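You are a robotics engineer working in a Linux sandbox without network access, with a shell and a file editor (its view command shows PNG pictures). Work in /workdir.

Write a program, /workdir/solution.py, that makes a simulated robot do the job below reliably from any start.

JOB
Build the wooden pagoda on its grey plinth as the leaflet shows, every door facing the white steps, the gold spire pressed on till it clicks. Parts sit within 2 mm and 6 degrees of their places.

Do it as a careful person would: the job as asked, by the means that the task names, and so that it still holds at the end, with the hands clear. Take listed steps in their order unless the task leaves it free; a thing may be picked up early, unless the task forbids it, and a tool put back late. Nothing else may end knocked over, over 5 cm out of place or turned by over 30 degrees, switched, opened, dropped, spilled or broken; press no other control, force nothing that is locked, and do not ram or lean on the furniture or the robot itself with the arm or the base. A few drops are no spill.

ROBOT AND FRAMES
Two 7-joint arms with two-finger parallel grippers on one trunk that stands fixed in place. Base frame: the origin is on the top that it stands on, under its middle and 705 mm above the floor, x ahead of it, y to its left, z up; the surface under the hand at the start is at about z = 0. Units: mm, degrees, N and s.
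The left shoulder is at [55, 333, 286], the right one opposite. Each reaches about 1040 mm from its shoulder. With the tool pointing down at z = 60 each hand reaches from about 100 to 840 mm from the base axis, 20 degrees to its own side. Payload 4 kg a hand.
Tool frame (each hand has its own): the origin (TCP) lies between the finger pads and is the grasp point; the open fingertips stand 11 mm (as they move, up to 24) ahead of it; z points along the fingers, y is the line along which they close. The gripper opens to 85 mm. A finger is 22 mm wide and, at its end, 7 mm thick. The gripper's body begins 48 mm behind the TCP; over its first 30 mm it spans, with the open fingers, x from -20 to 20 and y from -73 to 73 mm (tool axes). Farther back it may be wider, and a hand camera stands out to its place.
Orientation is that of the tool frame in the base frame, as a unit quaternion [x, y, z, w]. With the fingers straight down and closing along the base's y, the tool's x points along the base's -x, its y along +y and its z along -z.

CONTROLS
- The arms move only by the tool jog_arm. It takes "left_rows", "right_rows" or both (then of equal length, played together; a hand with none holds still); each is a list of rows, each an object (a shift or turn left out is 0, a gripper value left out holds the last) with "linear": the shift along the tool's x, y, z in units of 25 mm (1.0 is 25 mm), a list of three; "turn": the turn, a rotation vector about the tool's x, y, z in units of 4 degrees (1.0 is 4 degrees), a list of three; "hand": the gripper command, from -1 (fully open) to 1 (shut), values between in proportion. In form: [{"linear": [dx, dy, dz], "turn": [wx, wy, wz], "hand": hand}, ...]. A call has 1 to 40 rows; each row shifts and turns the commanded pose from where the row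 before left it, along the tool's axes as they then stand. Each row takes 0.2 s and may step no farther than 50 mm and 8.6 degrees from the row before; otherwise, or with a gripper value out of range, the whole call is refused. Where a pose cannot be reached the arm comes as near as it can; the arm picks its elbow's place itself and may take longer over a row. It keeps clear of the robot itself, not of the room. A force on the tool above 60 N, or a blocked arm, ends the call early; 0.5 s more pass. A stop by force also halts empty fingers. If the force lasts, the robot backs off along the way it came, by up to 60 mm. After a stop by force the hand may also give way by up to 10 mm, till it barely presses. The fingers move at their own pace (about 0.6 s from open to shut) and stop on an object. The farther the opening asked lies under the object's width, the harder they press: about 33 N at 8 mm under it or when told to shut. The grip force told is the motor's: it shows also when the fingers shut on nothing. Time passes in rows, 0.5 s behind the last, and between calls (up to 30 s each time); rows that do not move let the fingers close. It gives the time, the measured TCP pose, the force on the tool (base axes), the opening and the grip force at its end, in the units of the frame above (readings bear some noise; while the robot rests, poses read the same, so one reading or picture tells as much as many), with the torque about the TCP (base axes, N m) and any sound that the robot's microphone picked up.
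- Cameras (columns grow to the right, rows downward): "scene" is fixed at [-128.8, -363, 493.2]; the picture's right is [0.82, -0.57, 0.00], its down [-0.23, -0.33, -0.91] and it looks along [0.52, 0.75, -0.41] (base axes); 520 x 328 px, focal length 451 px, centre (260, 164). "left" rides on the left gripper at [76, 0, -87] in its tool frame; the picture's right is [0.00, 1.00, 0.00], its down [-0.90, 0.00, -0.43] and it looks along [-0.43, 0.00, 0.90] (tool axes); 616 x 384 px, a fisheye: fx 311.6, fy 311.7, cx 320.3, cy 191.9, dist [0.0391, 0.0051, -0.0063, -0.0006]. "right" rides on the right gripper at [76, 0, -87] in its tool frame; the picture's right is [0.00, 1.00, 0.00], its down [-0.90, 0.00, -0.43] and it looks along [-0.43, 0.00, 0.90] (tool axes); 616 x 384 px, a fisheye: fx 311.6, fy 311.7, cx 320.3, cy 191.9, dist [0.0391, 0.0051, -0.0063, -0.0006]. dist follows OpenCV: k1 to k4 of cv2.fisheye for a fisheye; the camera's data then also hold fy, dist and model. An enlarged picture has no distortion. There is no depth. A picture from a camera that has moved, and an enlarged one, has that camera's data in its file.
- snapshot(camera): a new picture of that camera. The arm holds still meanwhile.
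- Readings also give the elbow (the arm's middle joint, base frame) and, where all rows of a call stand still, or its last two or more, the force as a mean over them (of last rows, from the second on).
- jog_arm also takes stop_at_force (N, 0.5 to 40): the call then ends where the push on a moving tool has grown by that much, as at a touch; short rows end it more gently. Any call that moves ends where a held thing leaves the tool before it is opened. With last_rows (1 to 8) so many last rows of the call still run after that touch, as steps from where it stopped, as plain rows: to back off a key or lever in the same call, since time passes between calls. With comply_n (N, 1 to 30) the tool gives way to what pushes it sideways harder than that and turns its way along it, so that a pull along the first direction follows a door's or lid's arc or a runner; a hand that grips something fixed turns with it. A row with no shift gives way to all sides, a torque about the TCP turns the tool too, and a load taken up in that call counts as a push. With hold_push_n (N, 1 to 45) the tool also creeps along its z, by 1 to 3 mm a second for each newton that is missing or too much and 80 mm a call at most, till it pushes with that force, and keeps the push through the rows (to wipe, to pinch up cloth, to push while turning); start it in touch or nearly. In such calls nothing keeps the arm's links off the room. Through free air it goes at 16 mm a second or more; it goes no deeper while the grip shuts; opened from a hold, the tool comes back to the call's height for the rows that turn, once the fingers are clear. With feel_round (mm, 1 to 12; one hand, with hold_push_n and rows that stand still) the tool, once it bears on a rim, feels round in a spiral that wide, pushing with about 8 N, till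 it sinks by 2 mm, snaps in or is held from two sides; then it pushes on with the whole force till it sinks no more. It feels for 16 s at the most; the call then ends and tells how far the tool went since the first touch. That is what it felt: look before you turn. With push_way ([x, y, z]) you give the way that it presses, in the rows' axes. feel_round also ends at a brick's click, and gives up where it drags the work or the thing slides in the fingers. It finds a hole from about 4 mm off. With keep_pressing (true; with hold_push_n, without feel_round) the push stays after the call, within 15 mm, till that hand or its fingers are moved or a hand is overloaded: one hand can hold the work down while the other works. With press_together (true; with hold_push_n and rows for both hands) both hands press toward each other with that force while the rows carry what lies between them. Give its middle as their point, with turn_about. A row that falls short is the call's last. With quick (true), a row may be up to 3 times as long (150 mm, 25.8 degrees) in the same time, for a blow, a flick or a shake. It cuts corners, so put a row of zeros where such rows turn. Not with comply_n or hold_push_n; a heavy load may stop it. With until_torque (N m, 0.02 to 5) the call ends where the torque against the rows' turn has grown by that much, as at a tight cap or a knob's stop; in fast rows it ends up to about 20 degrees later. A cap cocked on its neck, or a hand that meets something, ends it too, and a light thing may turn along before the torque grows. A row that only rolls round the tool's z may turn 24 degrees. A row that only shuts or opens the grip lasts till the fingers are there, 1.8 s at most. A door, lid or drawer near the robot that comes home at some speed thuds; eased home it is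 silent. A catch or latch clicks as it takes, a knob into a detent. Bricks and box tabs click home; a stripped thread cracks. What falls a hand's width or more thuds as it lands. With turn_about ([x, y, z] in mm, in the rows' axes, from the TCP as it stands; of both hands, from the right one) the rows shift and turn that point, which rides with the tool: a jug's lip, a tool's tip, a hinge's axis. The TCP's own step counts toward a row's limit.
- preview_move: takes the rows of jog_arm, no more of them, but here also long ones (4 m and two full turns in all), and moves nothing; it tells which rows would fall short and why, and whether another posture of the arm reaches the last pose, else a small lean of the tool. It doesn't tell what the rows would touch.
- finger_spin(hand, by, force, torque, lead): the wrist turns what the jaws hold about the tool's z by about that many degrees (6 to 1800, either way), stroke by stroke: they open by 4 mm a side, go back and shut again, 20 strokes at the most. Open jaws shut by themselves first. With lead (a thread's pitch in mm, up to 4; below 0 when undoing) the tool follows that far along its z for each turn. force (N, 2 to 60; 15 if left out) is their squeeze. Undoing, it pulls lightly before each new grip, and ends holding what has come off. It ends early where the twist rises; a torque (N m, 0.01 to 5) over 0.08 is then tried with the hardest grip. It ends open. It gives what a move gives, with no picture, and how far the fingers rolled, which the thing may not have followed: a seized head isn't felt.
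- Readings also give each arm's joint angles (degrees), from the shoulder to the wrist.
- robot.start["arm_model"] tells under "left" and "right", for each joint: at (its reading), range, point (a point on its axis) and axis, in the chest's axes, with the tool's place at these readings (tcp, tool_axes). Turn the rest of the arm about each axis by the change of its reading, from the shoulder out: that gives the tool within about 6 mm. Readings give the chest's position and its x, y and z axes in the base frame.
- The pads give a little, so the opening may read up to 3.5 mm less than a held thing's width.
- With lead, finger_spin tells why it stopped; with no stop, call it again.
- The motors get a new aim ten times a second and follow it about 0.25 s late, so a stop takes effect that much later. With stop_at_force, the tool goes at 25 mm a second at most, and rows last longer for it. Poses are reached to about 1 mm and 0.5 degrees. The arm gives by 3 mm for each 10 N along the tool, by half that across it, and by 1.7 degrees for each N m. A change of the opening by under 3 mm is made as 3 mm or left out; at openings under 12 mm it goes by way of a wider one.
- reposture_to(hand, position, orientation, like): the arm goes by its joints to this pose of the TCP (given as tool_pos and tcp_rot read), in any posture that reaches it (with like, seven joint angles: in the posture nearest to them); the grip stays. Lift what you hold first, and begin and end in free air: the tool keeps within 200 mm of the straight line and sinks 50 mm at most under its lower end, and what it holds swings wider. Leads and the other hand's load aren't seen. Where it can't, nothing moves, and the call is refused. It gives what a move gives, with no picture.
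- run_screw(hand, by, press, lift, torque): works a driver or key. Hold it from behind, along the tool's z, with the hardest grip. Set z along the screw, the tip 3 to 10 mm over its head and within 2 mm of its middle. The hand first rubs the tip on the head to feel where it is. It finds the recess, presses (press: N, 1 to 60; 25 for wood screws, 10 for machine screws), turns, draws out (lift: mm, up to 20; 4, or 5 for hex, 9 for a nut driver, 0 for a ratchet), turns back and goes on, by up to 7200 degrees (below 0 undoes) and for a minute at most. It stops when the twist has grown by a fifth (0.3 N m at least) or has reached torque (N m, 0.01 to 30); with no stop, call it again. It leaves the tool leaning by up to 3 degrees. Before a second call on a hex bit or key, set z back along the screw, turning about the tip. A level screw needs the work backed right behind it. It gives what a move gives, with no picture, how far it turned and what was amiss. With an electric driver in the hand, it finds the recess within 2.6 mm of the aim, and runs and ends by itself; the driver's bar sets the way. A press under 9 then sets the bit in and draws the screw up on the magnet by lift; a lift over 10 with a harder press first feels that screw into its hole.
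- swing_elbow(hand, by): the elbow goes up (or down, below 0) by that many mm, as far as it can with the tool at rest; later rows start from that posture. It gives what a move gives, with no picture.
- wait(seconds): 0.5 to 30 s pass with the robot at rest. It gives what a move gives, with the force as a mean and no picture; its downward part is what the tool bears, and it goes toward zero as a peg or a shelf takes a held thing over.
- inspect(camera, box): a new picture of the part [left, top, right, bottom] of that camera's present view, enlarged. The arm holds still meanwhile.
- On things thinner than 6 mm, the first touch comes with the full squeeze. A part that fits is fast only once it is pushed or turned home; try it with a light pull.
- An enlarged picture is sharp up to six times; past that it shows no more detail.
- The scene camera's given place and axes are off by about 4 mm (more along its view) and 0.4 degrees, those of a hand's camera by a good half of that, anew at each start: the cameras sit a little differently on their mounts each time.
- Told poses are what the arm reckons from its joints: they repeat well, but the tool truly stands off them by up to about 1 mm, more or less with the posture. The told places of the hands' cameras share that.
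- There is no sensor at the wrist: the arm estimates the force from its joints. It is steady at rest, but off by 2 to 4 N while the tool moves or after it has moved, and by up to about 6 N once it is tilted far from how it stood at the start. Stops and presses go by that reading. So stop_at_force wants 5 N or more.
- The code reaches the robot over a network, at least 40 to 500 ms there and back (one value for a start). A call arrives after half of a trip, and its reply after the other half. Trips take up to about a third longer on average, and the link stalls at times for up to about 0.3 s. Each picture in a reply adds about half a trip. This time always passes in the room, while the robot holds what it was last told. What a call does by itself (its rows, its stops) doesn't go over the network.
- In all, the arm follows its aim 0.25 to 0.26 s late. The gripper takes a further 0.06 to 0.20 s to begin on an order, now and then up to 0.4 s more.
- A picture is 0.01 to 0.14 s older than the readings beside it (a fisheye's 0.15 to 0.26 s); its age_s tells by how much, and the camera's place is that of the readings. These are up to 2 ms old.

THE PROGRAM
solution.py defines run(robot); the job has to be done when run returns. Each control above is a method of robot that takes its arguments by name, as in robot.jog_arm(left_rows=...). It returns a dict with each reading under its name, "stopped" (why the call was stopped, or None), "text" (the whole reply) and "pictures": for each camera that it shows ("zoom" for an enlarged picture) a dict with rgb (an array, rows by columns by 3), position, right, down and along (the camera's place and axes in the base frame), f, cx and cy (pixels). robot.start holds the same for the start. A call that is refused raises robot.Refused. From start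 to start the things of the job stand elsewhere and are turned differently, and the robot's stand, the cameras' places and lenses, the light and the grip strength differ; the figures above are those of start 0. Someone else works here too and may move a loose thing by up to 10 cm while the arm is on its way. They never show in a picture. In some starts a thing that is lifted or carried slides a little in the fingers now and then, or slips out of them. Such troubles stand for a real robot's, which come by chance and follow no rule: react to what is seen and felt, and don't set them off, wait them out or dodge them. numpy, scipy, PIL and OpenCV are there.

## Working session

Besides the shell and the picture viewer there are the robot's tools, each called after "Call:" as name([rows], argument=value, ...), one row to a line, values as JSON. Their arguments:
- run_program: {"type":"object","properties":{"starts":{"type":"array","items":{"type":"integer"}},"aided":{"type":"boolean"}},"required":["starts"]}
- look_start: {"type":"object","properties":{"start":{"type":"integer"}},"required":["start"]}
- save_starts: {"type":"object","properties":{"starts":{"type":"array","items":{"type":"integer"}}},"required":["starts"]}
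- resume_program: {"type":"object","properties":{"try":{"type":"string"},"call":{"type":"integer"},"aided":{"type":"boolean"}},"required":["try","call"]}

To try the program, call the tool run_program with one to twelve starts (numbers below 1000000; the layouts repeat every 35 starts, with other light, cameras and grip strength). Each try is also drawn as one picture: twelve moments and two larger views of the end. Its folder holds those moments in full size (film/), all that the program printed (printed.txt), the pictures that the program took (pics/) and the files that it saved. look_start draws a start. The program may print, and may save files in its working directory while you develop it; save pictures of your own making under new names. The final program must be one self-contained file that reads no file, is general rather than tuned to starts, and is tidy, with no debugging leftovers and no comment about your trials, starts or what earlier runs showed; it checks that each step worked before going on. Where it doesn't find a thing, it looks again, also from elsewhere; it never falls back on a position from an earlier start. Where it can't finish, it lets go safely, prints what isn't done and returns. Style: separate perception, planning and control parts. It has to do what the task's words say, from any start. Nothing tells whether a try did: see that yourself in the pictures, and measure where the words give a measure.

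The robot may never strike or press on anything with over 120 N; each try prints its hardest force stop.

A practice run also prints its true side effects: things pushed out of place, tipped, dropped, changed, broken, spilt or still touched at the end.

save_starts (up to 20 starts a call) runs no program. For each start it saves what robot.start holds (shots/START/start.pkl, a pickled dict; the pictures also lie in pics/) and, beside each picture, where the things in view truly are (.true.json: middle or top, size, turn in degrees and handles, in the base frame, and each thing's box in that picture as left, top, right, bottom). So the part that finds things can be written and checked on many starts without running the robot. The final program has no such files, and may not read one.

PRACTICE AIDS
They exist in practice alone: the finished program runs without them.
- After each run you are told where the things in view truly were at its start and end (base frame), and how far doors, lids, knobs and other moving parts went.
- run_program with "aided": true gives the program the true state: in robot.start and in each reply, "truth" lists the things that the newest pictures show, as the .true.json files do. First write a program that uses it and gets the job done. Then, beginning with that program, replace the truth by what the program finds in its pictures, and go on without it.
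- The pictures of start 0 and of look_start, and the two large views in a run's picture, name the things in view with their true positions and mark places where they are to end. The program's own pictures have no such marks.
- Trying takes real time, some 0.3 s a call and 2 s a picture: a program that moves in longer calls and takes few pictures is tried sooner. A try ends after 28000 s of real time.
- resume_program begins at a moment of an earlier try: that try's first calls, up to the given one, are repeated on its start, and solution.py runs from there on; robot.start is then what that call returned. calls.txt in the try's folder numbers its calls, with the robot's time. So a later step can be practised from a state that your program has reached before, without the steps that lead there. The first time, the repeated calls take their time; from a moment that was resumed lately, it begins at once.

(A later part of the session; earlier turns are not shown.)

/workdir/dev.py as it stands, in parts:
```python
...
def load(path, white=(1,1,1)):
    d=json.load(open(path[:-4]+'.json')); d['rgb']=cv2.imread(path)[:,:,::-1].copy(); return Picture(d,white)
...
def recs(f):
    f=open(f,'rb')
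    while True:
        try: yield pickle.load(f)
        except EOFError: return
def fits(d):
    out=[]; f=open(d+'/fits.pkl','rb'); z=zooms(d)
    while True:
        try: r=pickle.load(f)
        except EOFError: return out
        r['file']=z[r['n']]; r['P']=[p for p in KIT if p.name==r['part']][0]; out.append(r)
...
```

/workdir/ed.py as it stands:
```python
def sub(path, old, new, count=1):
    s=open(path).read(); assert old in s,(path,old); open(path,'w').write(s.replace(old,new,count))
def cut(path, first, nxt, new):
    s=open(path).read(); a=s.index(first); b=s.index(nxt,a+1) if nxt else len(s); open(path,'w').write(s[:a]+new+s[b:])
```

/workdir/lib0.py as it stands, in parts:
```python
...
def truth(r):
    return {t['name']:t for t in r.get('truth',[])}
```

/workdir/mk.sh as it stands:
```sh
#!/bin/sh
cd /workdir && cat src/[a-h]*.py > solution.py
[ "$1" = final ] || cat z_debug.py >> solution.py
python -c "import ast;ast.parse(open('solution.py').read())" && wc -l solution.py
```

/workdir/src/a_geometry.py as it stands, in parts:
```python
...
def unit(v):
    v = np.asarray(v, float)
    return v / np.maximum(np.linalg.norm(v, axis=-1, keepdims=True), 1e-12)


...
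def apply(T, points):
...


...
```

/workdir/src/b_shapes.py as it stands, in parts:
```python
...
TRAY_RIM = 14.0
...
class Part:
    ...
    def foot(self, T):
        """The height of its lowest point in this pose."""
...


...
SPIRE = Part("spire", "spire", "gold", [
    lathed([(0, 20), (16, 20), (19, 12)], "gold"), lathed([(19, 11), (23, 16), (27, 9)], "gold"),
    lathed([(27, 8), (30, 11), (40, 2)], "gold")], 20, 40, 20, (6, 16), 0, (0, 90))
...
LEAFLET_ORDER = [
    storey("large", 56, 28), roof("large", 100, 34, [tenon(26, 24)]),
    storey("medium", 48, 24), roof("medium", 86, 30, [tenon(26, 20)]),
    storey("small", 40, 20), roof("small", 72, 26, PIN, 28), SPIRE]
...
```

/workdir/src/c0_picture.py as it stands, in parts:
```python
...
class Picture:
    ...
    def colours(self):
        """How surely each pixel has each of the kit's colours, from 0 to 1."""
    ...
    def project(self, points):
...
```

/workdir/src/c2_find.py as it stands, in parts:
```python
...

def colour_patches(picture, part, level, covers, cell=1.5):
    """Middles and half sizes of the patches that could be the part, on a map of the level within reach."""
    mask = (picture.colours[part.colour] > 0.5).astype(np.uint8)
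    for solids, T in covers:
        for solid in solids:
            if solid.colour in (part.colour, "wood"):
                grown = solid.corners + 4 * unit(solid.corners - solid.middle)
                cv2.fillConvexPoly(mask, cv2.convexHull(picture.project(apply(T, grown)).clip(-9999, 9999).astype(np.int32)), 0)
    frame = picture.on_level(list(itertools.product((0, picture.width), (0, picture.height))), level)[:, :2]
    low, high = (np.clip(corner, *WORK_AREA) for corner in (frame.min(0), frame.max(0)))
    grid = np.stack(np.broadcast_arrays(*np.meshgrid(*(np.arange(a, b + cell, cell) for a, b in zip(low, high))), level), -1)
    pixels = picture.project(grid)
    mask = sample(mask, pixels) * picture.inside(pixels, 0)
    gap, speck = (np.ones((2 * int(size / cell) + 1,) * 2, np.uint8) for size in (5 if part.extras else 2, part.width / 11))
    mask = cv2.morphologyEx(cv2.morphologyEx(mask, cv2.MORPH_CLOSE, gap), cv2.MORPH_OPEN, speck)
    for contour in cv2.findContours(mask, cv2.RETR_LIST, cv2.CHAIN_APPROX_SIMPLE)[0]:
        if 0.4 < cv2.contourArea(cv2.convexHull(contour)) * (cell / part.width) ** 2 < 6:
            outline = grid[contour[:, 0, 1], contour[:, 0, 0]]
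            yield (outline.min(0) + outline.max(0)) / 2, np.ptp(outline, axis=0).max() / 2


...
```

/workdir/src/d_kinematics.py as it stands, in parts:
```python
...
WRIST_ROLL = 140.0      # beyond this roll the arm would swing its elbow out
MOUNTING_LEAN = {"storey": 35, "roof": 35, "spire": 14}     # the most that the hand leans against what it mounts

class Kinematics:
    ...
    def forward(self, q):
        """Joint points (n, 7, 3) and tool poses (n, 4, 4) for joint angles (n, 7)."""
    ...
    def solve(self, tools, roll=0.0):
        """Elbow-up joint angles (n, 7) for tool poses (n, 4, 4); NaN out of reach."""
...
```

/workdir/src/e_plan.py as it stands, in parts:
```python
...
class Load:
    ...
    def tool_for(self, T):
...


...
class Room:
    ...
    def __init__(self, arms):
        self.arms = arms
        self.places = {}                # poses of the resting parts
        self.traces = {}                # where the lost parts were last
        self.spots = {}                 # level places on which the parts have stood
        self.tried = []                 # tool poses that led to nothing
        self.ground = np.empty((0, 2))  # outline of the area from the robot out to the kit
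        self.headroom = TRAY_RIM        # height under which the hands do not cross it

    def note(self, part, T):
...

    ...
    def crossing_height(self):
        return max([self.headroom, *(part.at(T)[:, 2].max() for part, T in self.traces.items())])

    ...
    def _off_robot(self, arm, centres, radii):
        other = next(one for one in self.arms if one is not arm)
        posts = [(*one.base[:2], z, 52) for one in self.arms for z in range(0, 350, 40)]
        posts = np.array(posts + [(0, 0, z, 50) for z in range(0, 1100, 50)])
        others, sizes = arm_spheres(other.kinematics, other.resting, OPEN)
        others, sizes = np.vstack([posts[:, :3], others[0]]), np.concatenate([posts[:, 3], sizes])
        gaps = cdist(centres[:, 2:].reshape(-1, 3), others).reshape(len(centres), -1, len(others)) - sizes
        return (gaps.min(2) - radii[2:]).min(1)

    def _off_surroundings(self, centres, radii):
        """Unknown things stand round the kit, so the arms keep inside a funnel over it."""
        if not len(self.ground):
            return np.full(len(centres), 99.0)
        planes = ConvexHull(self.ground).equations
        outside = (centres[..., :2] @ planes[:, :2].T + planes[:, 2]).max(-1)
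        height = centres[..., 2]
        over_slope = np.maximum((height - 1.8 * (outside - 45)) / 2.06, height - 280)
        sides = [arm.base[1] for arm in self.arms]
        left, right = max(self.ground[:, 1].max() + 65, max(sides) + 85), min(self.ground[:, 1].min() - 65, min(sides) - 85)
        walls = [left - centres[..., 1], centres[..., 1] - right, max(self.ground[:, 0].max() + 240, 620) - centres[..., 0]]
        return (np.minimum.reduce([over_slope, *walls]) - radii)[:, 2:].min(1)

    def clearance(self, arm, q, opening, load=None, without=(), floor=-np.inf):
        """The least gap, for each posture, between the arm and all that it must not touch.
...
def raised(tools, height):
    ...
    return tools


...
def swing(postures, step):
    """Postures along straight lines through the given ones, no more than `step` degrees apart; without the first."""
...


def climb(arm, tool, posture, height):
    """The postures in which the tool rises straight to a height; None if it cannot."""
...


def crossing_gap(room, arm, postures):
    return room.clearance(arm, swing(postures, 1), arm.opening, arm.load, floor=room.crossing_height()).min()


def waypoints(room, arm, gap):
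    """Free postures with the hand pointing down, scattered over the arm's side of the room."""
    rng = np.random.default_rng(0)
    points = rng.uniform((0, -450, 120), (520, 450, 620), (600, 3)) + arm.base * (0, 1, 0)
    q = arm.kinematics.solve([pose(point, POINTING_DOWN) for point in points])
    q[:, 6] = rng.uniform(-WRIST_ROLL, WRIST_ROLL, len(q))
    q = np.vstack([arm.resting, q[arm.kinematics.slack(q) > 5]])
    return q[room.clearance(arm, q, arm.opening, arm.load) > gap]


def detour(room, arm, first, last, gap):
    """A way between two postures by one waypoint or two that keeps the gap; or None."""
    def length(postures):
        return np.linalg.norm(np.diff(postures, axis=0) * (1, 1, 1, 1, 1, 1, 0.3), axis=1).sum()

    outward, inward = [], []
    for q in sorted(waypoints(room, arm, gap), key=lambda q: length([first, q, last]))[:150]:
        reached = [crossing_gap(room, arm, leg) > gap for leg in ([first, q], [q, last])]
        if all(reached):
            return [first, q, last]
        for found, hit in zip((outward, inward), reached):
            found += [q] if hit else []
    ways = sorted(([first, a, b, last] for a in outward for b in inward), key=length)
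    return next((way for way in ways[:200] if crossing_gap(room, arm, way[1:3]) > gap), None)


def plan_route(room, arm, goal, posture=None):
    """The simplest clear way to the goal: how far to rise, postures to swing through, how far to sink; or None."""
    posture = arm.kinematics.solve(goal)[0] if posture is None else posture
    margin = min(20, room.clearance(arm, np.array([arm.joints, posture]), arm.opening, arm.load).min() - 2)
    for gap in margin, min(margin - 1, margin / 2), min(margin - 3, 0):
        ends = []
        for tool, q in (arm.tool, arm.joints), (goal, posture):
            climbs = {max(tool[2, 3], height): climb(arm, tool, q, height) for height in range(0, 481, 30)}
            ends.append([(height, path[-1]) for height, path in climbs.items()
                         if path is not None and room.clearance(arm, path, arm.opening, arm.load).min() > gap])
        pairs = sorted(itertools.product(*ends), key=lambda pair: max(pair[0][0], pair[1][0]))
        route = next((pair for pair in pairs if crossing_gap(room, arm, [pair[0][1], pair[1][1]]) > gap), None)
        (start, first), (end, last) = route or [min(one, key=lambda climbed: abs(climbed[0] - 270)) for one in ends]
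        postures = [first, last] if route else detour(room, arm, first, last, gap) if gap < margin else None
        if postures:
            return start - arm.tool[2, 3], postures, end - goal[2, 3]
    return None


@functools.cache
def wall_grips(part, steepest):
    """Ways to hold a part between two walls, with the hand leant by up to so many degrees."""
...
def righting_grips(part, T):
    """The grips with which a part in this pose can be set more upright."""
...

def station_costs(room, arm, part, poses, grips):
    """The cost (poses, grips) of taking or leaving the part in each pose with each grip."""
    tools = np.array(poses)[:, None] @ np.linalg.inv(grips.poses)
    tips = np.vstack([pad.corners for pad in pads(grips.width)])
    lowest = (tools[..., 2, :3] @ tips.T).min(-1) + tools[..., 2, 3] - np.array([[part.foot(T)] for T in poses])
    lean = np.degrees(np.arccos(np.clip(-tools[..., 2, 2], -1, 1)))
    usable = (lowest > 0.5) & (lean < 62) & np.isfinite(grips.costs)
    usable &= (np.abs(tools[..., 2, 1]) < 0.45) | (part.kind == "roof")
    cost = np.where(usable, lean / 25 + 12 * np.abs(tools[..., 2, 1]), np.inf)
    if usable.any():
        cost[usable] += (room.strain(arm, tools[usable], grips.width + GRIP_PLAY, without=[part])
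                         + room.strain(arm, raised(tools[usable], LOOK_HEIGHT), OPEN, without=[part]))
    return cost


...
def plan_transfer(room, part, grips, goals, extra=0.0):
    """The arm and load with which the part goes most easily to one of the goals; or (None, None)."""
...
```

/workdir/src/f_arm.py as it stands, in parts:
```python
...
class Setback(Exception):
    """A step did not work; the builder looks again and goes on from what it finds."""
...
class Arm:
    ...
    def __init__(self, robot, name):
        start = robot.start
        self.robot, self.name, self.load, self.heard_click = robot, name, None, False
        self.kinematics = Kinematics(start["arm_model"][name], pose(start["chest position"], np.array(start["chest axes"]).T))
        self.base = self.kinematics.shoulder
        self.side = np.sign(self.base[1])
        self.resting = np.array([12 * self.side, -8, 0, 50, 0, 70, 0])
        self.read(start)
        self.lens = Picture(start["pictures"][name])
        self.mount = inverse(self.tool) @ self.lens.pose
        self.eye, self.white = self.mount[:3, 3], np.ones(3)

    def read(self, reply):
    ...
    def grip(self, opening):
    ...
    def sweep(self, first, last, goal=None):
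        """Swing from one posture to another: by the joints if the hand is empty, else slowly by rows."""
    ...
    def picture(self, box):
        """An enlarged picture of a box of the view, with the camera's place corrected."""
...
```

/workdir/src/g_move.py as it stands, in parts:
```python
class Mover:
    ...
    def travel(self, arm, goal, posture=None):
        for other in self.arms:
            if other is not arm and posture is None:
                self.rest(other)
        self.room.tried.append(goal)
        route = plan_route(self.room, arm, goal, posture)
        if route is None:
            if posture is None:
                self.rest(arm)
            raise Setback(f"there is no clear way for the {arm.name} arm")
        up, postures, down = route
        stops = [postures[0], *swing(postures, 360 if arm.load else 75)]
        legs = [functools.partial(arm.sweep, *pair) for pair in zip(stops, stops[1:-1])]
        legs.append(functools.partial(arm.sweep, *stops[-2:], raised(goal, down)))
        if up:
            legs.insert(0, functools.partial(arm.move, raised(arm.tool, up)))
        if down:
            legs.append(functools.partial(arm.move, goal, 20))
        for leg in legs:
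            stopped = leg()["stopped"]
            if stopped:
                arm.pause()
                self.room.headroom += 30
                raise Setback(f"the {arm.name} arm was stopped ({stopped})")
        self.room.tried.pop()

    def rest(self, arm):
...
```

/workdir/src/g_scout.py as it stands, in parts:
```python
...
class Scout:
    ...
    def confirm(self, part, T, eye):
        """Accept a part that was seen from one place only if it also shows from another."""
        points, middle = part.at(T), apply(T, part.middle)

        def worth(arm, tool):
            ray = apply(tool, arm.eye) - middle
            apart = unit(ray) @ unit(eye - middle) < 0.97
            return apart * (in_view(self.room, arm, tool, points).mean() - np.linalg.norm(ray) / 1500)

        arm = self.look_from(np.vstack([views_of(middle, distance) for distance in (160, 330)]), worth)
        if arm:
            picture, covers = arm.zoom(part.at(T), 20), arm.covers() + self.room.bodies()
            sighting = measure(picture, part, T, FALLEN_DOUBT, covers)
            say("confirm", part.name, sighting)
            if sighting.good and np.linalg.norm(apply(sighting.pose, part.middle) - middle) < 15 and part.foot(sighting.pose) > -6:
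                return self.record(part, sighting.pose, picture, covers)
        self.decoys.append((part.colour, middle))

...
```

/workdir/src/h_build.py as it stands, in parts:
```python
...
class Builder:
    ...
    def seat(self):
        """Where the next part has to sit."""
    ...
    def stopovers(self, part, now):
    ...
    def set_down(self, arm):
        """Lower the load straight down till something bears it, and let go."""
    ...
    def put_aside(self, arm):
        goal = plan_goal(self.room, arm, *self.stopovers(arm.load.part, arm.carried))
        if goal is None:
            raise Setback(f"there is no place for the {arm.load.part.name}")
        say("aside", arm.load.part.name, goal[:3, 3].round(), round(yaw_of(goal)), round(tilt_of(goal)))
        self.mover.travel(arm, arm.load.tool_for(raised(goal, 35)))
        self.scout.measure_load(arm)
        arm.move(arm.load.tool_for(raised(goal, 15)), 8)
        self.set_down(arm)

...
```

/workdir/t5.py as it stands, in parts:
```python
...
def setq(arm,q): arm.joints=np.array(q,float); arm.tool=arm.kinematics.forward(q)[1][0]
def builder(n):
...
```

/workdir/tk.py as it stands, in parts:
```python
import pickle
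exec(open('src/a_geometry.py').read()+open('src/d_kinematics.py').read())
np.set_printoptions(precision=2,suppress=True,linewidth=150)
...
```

View /workdir/runs/023_start64/film.png

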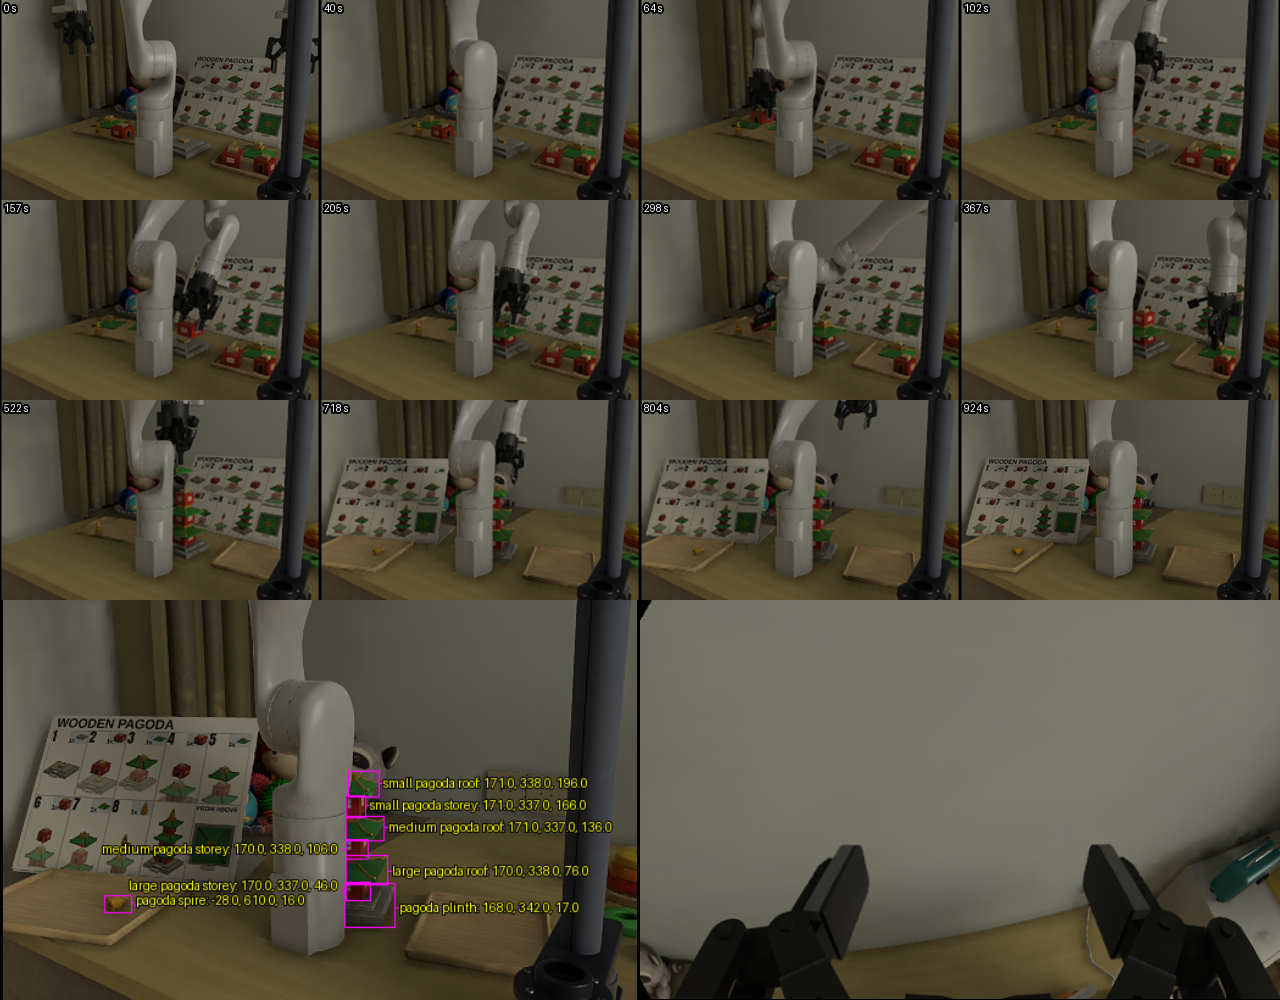

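```bash
cd /workdir && cat > t14.py <<'E'
exec(open('t5.py').read().split("if __name__")[0])
b=builder(29); F=list(recs('runs/023_start64/fits.pkl')); tr=truth(29)
for k,t in tr.items():
    if 'pagoda' not in k: print(k,t['centre'],t.get('size'),t.get('yaw'))
for q in LEAFLET_ORDER[:6]: b.places[q]=b.seat(); b.tower.append(q)
r=[r for r in F if r['part']=='spire' and r['who']=='locate' and abs(r['pose'][0,3]-287.4)<.2][0]
b.room.note(SPIRE,r['pose']); print(b.room.ground.round())
for a in b.arms: setq(a,a.resting); a.opening=85
T=b.places[SPIRE]; S=b.stopovers(SPIRE,T); arm,load=plan_transfer(b.room,SPIRE,righting_grips(SPIRE,T),*S)
goal=raised(load.tool_for(T),70); print(arm.name,load.lean,goal.round(2))
up,P,down=plan_route(b.room,arm,goal); print(up,down,np.round(P))
Q=swing(P,8); pts,tools=arm.kinematics.forward(Q)
for q,p,t in zip(Q,pts,tools): print(p[3].round(),p[5].round(),t[:3,3].round(),apply(t,(80,0,-100)).round(),b.room.clearance(arm,q[None],85).round())
E
python t14.py; awk '$2>590 && $2<740' runs/023_start64/calls.txt | tr '\n' ';'
```

```text
yellow stacking ring [450.0, -25.0, 61.0] [84.0, 84.0, 18.0] -90.0
wooden play tray [232.0, 617.0, 7.0] [270.0, 200.0, 14.0] -83.0
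orange stacking ring [450.0, -25.0, 43.0] [96.0, 96.0, 18.0] -90.0
red stacking ring [450.0, -25.0, 25.0] [108.0, 108.0, 18.0] -90.0
ring stacker [450.0, -25.0, 72.0] [120.0, 120.0, 143.0] -90.0
green stacking ring [315.0, -15.0, 9.0] [72.0, 72.0, 18.0] -90.0
teal fish ball [428.0, 684.0, 52.0] [95.0, 95.0, 95.0] -90.0
shape sorter lid [413.0, -215.0, 89.0] None None
[[ 60. 746.]
 [ 60.  57.]
 [202.  57.]
 [328.  80.]
 [332. 166.]
 [333. 534.]
 [316. 649.]
 [293. 746.]]
right 48.0 [[  0.03   1.     0.02 286.64]
 [  0.74  -0.04   0.67 553.69]
 [  0.67  -0.01  -0.74 102.57]
 [  0.     0.     0.     1.  ]]
0.0 77.42781689258672 [[-12.  -8.   0.  50.   0.  70.   0.]
 [ 40.  41.   0.  53.   0.  85.  -4.]
 [ 72.  71.   0.  21. -15.  48.  22.]]
[  53. -335.  706.] [ 292. -348.  910.] [ 554. -369.  748.] [ 511. -366.  868.] [-26.]
[ 105. -333.  704.] [ 369. -314.  875.] [ 600. -303.  670.] [ 578. -306.  796.] [5.]
[ 156. -319.  695.] [ 434. -262.  830.] [ 625. -228.  589.] [ 625. -231.  717.] [-33.]
[ 201. -292.  680.] [ 484. -196.  776.] [ 628. -150.  506.] [ 649. -147.  632.] [-58.]
[ 238. -254.  659.] [ 516. -118.  715.] [609. -75. 424.] [649. -61. 544.] [-60.]
[ 264. -208.  633.] [526. -35. 648.] [571.  -7. 343.] [626.  21. 455.] [-38.]
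[ 278. -157.  601.] [516.  48. 574.] [516.  48. 265.] [581.  94. 365.] [-26.]
[ 279. -111.  570.] [492. 119. 547.] [510. 161. 241.] [559. 205. 351.] [-44.]
[270. -66. 537.] [456. 187. 516.] [484. 273. 220.] [517. 309. 339.] [-34.]
[251. -23. 500.] [408. 249. 483.] [436. 379. 203.] [455. 403. 328.] [-2.]
[224.  15. 462.] [349. 303. 448.] [369. 474. 190.] [378. 483. 318.] [48.]
[189.  47. 421.] [281. 347. 410.] [287. 554. 180.] [287. 547. 308.] [38.]
344 591.9 s inspect;345 600.3 s reposture_to;346 601.4 s wait;347 601.5 s inspect;348 608.7 s reposture_to;349 608.8 s inspect;350 610.5 s jog_arm;351 613.0 s jog_arm;352 613.1 s inspect;353 614.3 s jog_arm;354 615.5 s jog_arm;355 616.8 s jog_arm;356 616.9 s inspect;357 619.9 s jog_arm;358 620.0 s inspect;359 621.6 s jog_arm;360 624.1 s jog_arm;361 625.3 s jog_arm;362 626.5 s jog_arm;363 628.0 s jog_arm;364 628.1 s inspect;365 630.3 s jog_arm;366 634.4 s reposture_to;367 637.7 s reposture_to;368 640.1 s reposture_to;369 641.5 s jog_arm;370 642.6 s wait;371 644.3 s reposture_to;372 645.4 s wait;373 647.0 s reposture_to;374 648.1 s wait;375 649.9 s reposture_to;376 651.0 s wait;377 652.4 s reposture_to;378 653.6 s jog_arm;379 654.7 s wait;380 657.7 s reposture_to;381 661.5 s reposture_to;382 665.3 s reposture_to;383 666.4 s jog_arm;384 667.5 s wait;385 668.8 s jog_arm;386 672.9 s reposture_to;387 675.9 s reposture_to;388 679.1 s reposture_to;389 681.7 s jog_arm;390 681.8 s inspect;391 684.3 s inspect;392 686.0 s jog_arm;393 688.5 s reposture_to;394 692.2 s reposture_to;395 695.4 s reposture_to;396 696.4 s jog_arm;397 697.5 s wait;398 697.5 s inspect;399 701.5 s inspect;400 708.3 s inspect;401 713.5 s inspect;402 718.4 s inspect;403 719.2 s inspect;404 719.4 s inspect;405 719.5 s inspect;406 722.4 s jog_arm;407 724.2 s reposture_to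;408 725.3 s wait;409 725.4 s inspect;410 734.1 s inspect;411 734.2 s inspect;412 734.4 s inspect;
```

```bash
cd /workdir && python - <<'E'
from ed import *
e='src/e_plan.py'
cut(e,'def crossing_gap','def waypoints','''def keeps_gap(room, arm, first, last, gap):
    """Whether the swing between two postures keeps the gap; from an end that has less, it has to lead away."""
    q = swing([first, last], 1)
    ends = room.clearance(arm, np.array([first, last]), arm.opening, arm.load) - 2
    gain = 1.5 * np.arange(len(q))
    needed = np.minimum(gap, np.minimum(ends[0] + gain, ends[1] + gain[::-1]))
    return (room.clearance(arm, q, arm.opening, arm.load, floor=room.crossing_height()) > needed).all()


''')
sub(e,'reached = [crossing_gap(room, arm, leg) > gap for leg in ([first, q], [q, last])]','reached = keeps_gap(room, arm, first, q, gap), keeps_gap(room, arm, q, last, gap)')
sub(e,'crossing_gap(room, arm, way[1:3]) > gap','keeps_gap(room, arm, way[1], way[2], gap)')
cut(e,'def plan_route','@functools.cache\ndef wall_grips','''def clear_climbs(room, arm, tool, posture, gap):
    """Heights to which the tool can rise straight without losing room, and its postures there."""
    gap = min(gap, room.clearance(arm, posture[None], arm.opening, arm.load)[0] - 2)
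    climbs = {max(tool[2, 3], height): climb(arm, tool, posture, height) for height in range(0, 481, 30)}
    return [(height, path[-1]) for height, path in climbs.items()
            if path is not None and room.clearance(arm, path, arm.opening, arm.load).min() > gap]


def plan_route(room, arm, goal, posture=None):
    """The simplest clear way to the goal: how far to rise, postures to swing through, how far to sink; or None."""
    posture = arm.kinematics.solve(goal)[0] if posture is None else posture
    for gap in 20, 10, 2:
        ends = clear_climbs(room, arm, arm.tool, arm.joints, gap), clear_climbs(room, arm, goal, posture, gap)
        pairs = sorted(itertools.product(*ends), key=lambda pair: max(pair[0][0], pair[1][0]))
        direct = next((pair for pair in pairs if keeps_gap(room, arm, pair[0][1], pair[1][1], gap)), None)
        (start, first), (end, last) = direct or [min(climbs, key=lambda one: abs(one[0] - 270)) for climbs in ends]
        postures = [first, last] if direct else detour(room, arm, first, last, gap)
        if postures:
            return start - arm.tool[2, 3], postures, end - goal[2, 3]
    return None


''')
E
cat > t17.py <<'E'
exec(open('t5.py').read().split("if __name__")[0])
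for n in range(0,35,2):
    b=builder(n); print(n,[ (b.room.clearance(a,a.resting[None],85).round(), a.kinematics.forward(a.resting)[1][0][:3,3].round()) for a in b.arms], b.room.ground.min(0).round(),b.room.ground.max(0).round())
E
python t17.py | head -8; python t14.py | tail -22;  (timeout 500 python t15.py 1 120 > o1.txt & timeout 500 python t15.py 2 120 > o2.txt; wait); cat o1.txt o2.txt
```

```text
0 [(array([99.]), array([489., 237., 820.])), (array([-71.]), array([ 489., -420.,  820.]))] [60. 95.] [393. 746.]
2 [(array([99.]), array([489., 237., 820.])), (array([-71.]), array([ 489., -420.,  820.]))] [ 60. 228.] [344. 878.]
4 [(array([99.]), array([489., 237., 820.])), (array([-71.]), array([ 489., -420.,  820.]))] [ 60. 169.] [436. 830.]
6 [(array([24.]), array([489., 238., 820.])), (array([-71.]), array([ 489., -420.,  820.]))] [  60. -339.] [398. 359.]
8 [(array([25.]), array([489., 237., 820.])), (array([-71.]), array([ 489., -420.,  820.]))] [  60. -335.] [411. 359.]
10 [(array([16.]), array([489., 237., 820.])), (array([-71.]), array([ 489., -420.,  820.]))] [  60. -344.] [371. 291.]
12 [(array([27.]), array([489., 238., 820.])), (array([-71.]), array([ 489., -420.,  820.]))] [  60. -321.] [432. 361.]
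14 [(array([99.]), array([489., 237., 820.])), (array([-71.]), array([ 489., -420.,  820.]))] [ 60. 118.] [376. 787.]
 [293. 746.]]
right 48.0 [[  0.03   1.     0.02 286.64]
 [  0.74  -0.04   0.67 553.69]
 [  0.67  -0.01  -0.74 102.57]
 [  0.     0.     0.     1.  ]]
0.0 77.42781689258672 [[-12.  -8.   0.  50.   0.  70.   0.]
 [ 51.  28.   0.  68.   0.  84.   0.]
 [ 72.  71.   0.  21. -15.  48.  22.]]
[  34. -334.  706.] [ 270. -344.  913.] [ 536. -364.  756.] [ 490. -360.  876.] [-21.]
[  67. -335.  706.] [ 325. -312.  885.] [ 565. -297.  690.] [ 538. -298.  815.] [28.]
[ 100. -328.  705.] [ 371. -266.  852.] [ 576. -224.  623.] [ 567. -226.  751.] [22.]
[ 130. -312.  700.] [ 404. -208.  814.] [ 567. -151.  557.] [ 577. -147.  685.] [13.]
[ 155. -288.  693.] [ 423. -143.  772.] [541. -82. 493.] [567. -68. 617.] [21.]
[ 174. -257.  684.] [425. -73. 727.] [499. -21. 431.] [538.   6. 550.] [48.]
[ 185. -221.  672.] [411.  -3. 678.] [445.  28. 372.] [492.  72. 483.] [80.]
[ 188. -183.  658.] [381.  64. 628.] [381.  64. 318.] [432. 126. 418.] [99.]
[ 205. -138.  631.] [383. 120. 603.] [393. 157. 296.] [433. 212. 405.] [81.]
[215. -94. 598.] [377. 174. 573.] [394. 248. 273.] [423. 294. 389.] [69.]
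[219. -53. 559.] [364. 226. 538.] [382. 336. 250.] [402. 370. 371.] [67.]
[215. -14. 517.] [343. 272. 499.] [360. 417. 226.] [372. 439. 352.] [62.]
[205.  19. 471.] [315. 313. 456.] [327. 491. 203.] [333. 498. 331.] [69.]
[189.  47. 421.] [281. 347. 410.] [287. 554. 180.] [287. 547. 308.] [38.]
[(('go', 2), 317), (('go', 3), 26), (('rest', 2), 297), (('rest', 3), 46)] [0.02 0.04 0.11 0.33]
go 17 right [  10.   20.    0.   54.  -18.  102. -104.] [131.  -5.   0.  64.  19. 114. 117.] [-45. -75. 572.]
rest 17 right [131.  -5.   0.  64.  19. 114. 117.] [-45. -75. 572.]
go 17 right [131.  -5.   0.  64.  19. 114. 117.] [ 27.  12.   0.  95. -19.  75. -82.] [356. -70. 315.]
[(('go', 0), 2), (('go', 2), 313), (('go', 3), 25), (('rest', 0), 1), (('rest', 2), 298), (('rest', 3), 41)] [0.02 0.04 0.1  2.3 ]
```

```bash
cd /workdir && python - <<'E'
from ed import *
sub('src/f_arm.py','self.resting = np.array([12 * self.side, -8, 0, 50, 0, 70, 0])\n','')
sub('src/f_arm.py','''        self.side = np.sign(self.base[1])
        ''','''        self.side = np.sign(self.base[1])
''')
for f in ['e_plan','g_move']:
    s=open(f'src/{f}.py').read().replace('arm.resting','RESTING').replace('other.resting','RESTING'); open(f'src/{f}.py','w').write(s)
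sub('src/d_kinematics.py','MOUNTING_LEAN =','RESTING = np.array([12, -8, 0, 50, 0, 70, 0])               # the posture in which an idle arm waits\nMOUNTING_LEAN =')
e='src/e_plan.py'
sub(e,'''def station_costs(room, arm, part, poses, grips):
    """The cost (poses, grips) of taking or leaving the part in each pose with each grip."""''','''def station_costs(room, arm, part, poses, grips):
    """The cost (poses, grips) of taking or leaving the part in each pose with each grip."""''')
sub(e,'usable = (lowest > 0.5) & (lean < 62) & np.isfinite(grips.costs)','usable = (lowest > (-2 if arm.load else 0.5)) & (lean < (68 if arm.load else 62)) & np.isfinite(grips.costs)')
sub(e,'cost = np.where(usable, lean / 25 + 12','cost = np.where(usable, lean / 40 + (lean / 36) ** 3 + 12')
h='src/h_build.py'
sub(h,'''        if goal is None:
            raise Setback(f"there is no place for the {arm.load.part.name}")
''','''        if goal is None:
            self.room.tried.append(raised(arm.tool, -30))
            return self.set_down(arm)
''')
cut('src/c2_find.py','    mask = (picture.colours[part.colour] > 0.5)','    frame =','''    mask = (picture.colours[part.colour] > 0.5).astype(np.uint8) * unexplained(picture, part.colour, covers)
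''')
sub('src/c2_find.py','def colour_patches(','''def unexplained(picture, colour, covers):
    """A mask of the pixels in which no known body shows this colour or bare wood."""
    mask = np.ones((picture.height, picture.width), np.uint8)
    solids = [(solid, T) for solids, T in covers for solid in solids]
    for solid, T in sorted(solids, key=lambda body: -np.linalg.norm(apply(body[1], body[0].middle) - picture.eye)):
        alike = solid.colour in (colour, "wood")
        corners = apply(T, solid.corners + (4 if alike else -4) * unit(solid.corners - solid.middle))
        cv2.fillConvexPoly(mask, cv2.convexHull(picture.project(corners).clip(-9999, 9999).astype(np.int32)), int(not alike))
    return mask


def colour_patches(''')
sub('src/g_scout.py','''            if sighting.good and np.linalg.norm(apply(sighting.pose, part.middle) - middle) < 15 and part.foot(sighting.pose) > -6:
''','''            moved = np.linalg.norm(apply(sighting.pose, part.middle) - middle)
            if sighting.good and sighting.quality > 1.6 and moved < 15 and part.foot(sighting.pose) > -6:
''')
cut('src/g_move.py','        for leg in legs:','        self.room.tried.pop()','''        for leg in legs:
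            tool, joints = arm.tool, arm.joints
            stopped = leg()["stopped"]
            if stopped:
                self.room.headroom += 30
                arm.sweep(arm.joints, joints, tool)
                raise Setback(f"the {arm.name} arm was stopped ({stopped})")
''')
sub(e,'        height = centres[..., 2]\n','        height = centres[..., 2] - (self.headroom - TRAY_RIM)\n')
sub(e,'self.headroom = TRAY_RIM        # height under which the hands do not cross it','self.caution = 0.0              # how much higher the arms keep after they have met something')
sub(e,'(self.headroom - TRAY_RIM)','self.caution')
sub(e,'max([self.headroom, *','max([TRAY_RIM + self.caution, *')
sub('src/g_move.py','self.room.headroom += 30','self.room.caution += 30')
E
sed -i 's/a\.resting/RESTING/g; s/arm\.resting/RESTING/g; s/L\.resting/RESTING/g' t5.py t13.py t14.py t15.py t17.py; grep -n resting src/*.py; sed -n 20,32p src/f_arm.py; ./mk.sh; python t17.py | head -6; (timeout 500 python t15.py 1 120 > o1.txt & timeout 550 python t5.py > o2.txt; wait); cat o1.txt; grep -c . o2.txt; grep -E '!|NONE' o2.txt
```

```text
src/e_plan.py:52:        self.places = {}                # poses of the resting parts
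src/g_scout.py:132:        """Measure a resting part afresh from where the hand is; it may have been moved."""

class Arm:
    """One arm with its gripper and camera."""

    def __init__(self, robot, name):
        start = robot.start
        self.robot, self.name, self.load, self.heard_click = robot, name, None, False
        self.kinematics = Kinematics(start["arm_model"][name], pose(start["chest position"], np.array(start["chest axes"]).T))
        self.base = self.kinematics.shoulder
        self.side = np.sign(self.base[1])
        self.read(start)
        self.lens = Picture(start["pictures"][name])
        self.mount = inverse(self.tool) @ self.lens.pose
1924 solution.py
0 [(array([99.]), array([489., 237., 820.])), (array([16.]), array([ 489., -238.,  820.]))] [60. 95.] [393. 746.]
2 [(array([99.]), array([489., 237., 820.])), (array([16.]), array([ 489., -238.,  820.]))] [ 60. 228.] [344. 878.]
4 [(array([99.]), array([489., 237., 820.])), (array([16.]), array([ 489., -238.,  820.]))] [ 60. 169.] [436. 830.]
6 [(array([24.]), array([489., 238., 820.])), (array([16.]), array([ 489., -237.,  820.]))] [  60. -339.] [398. 359.]
8 [(array([25.]), array([489., 237., 820.])), (array([16.]), array([ 489., -238.,  820.]))] [  60. -335.] [411. 359.]
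10 [(array([16.]), array([489., 237., 820.])), (array([16.]), array([ 489., -238.,  820.]))] [  60. -344.] [371. 291.]
[(('go', 2), 300), (('go', 3), 43), (('rest', 2), 216), (('rest', 3), 126), (('rest', 4), 1)] [0.02 0.06 0.14 0.49]
35
29 NONE              l9l16             l8l12r1r14        l6l17r3r16        l7l15r3r8         l1l17             l1l13             3.4
30 l4l12             l4l16             NONE              l5l55r13r17       l9l11             l1l19             l1l8              2.2
```

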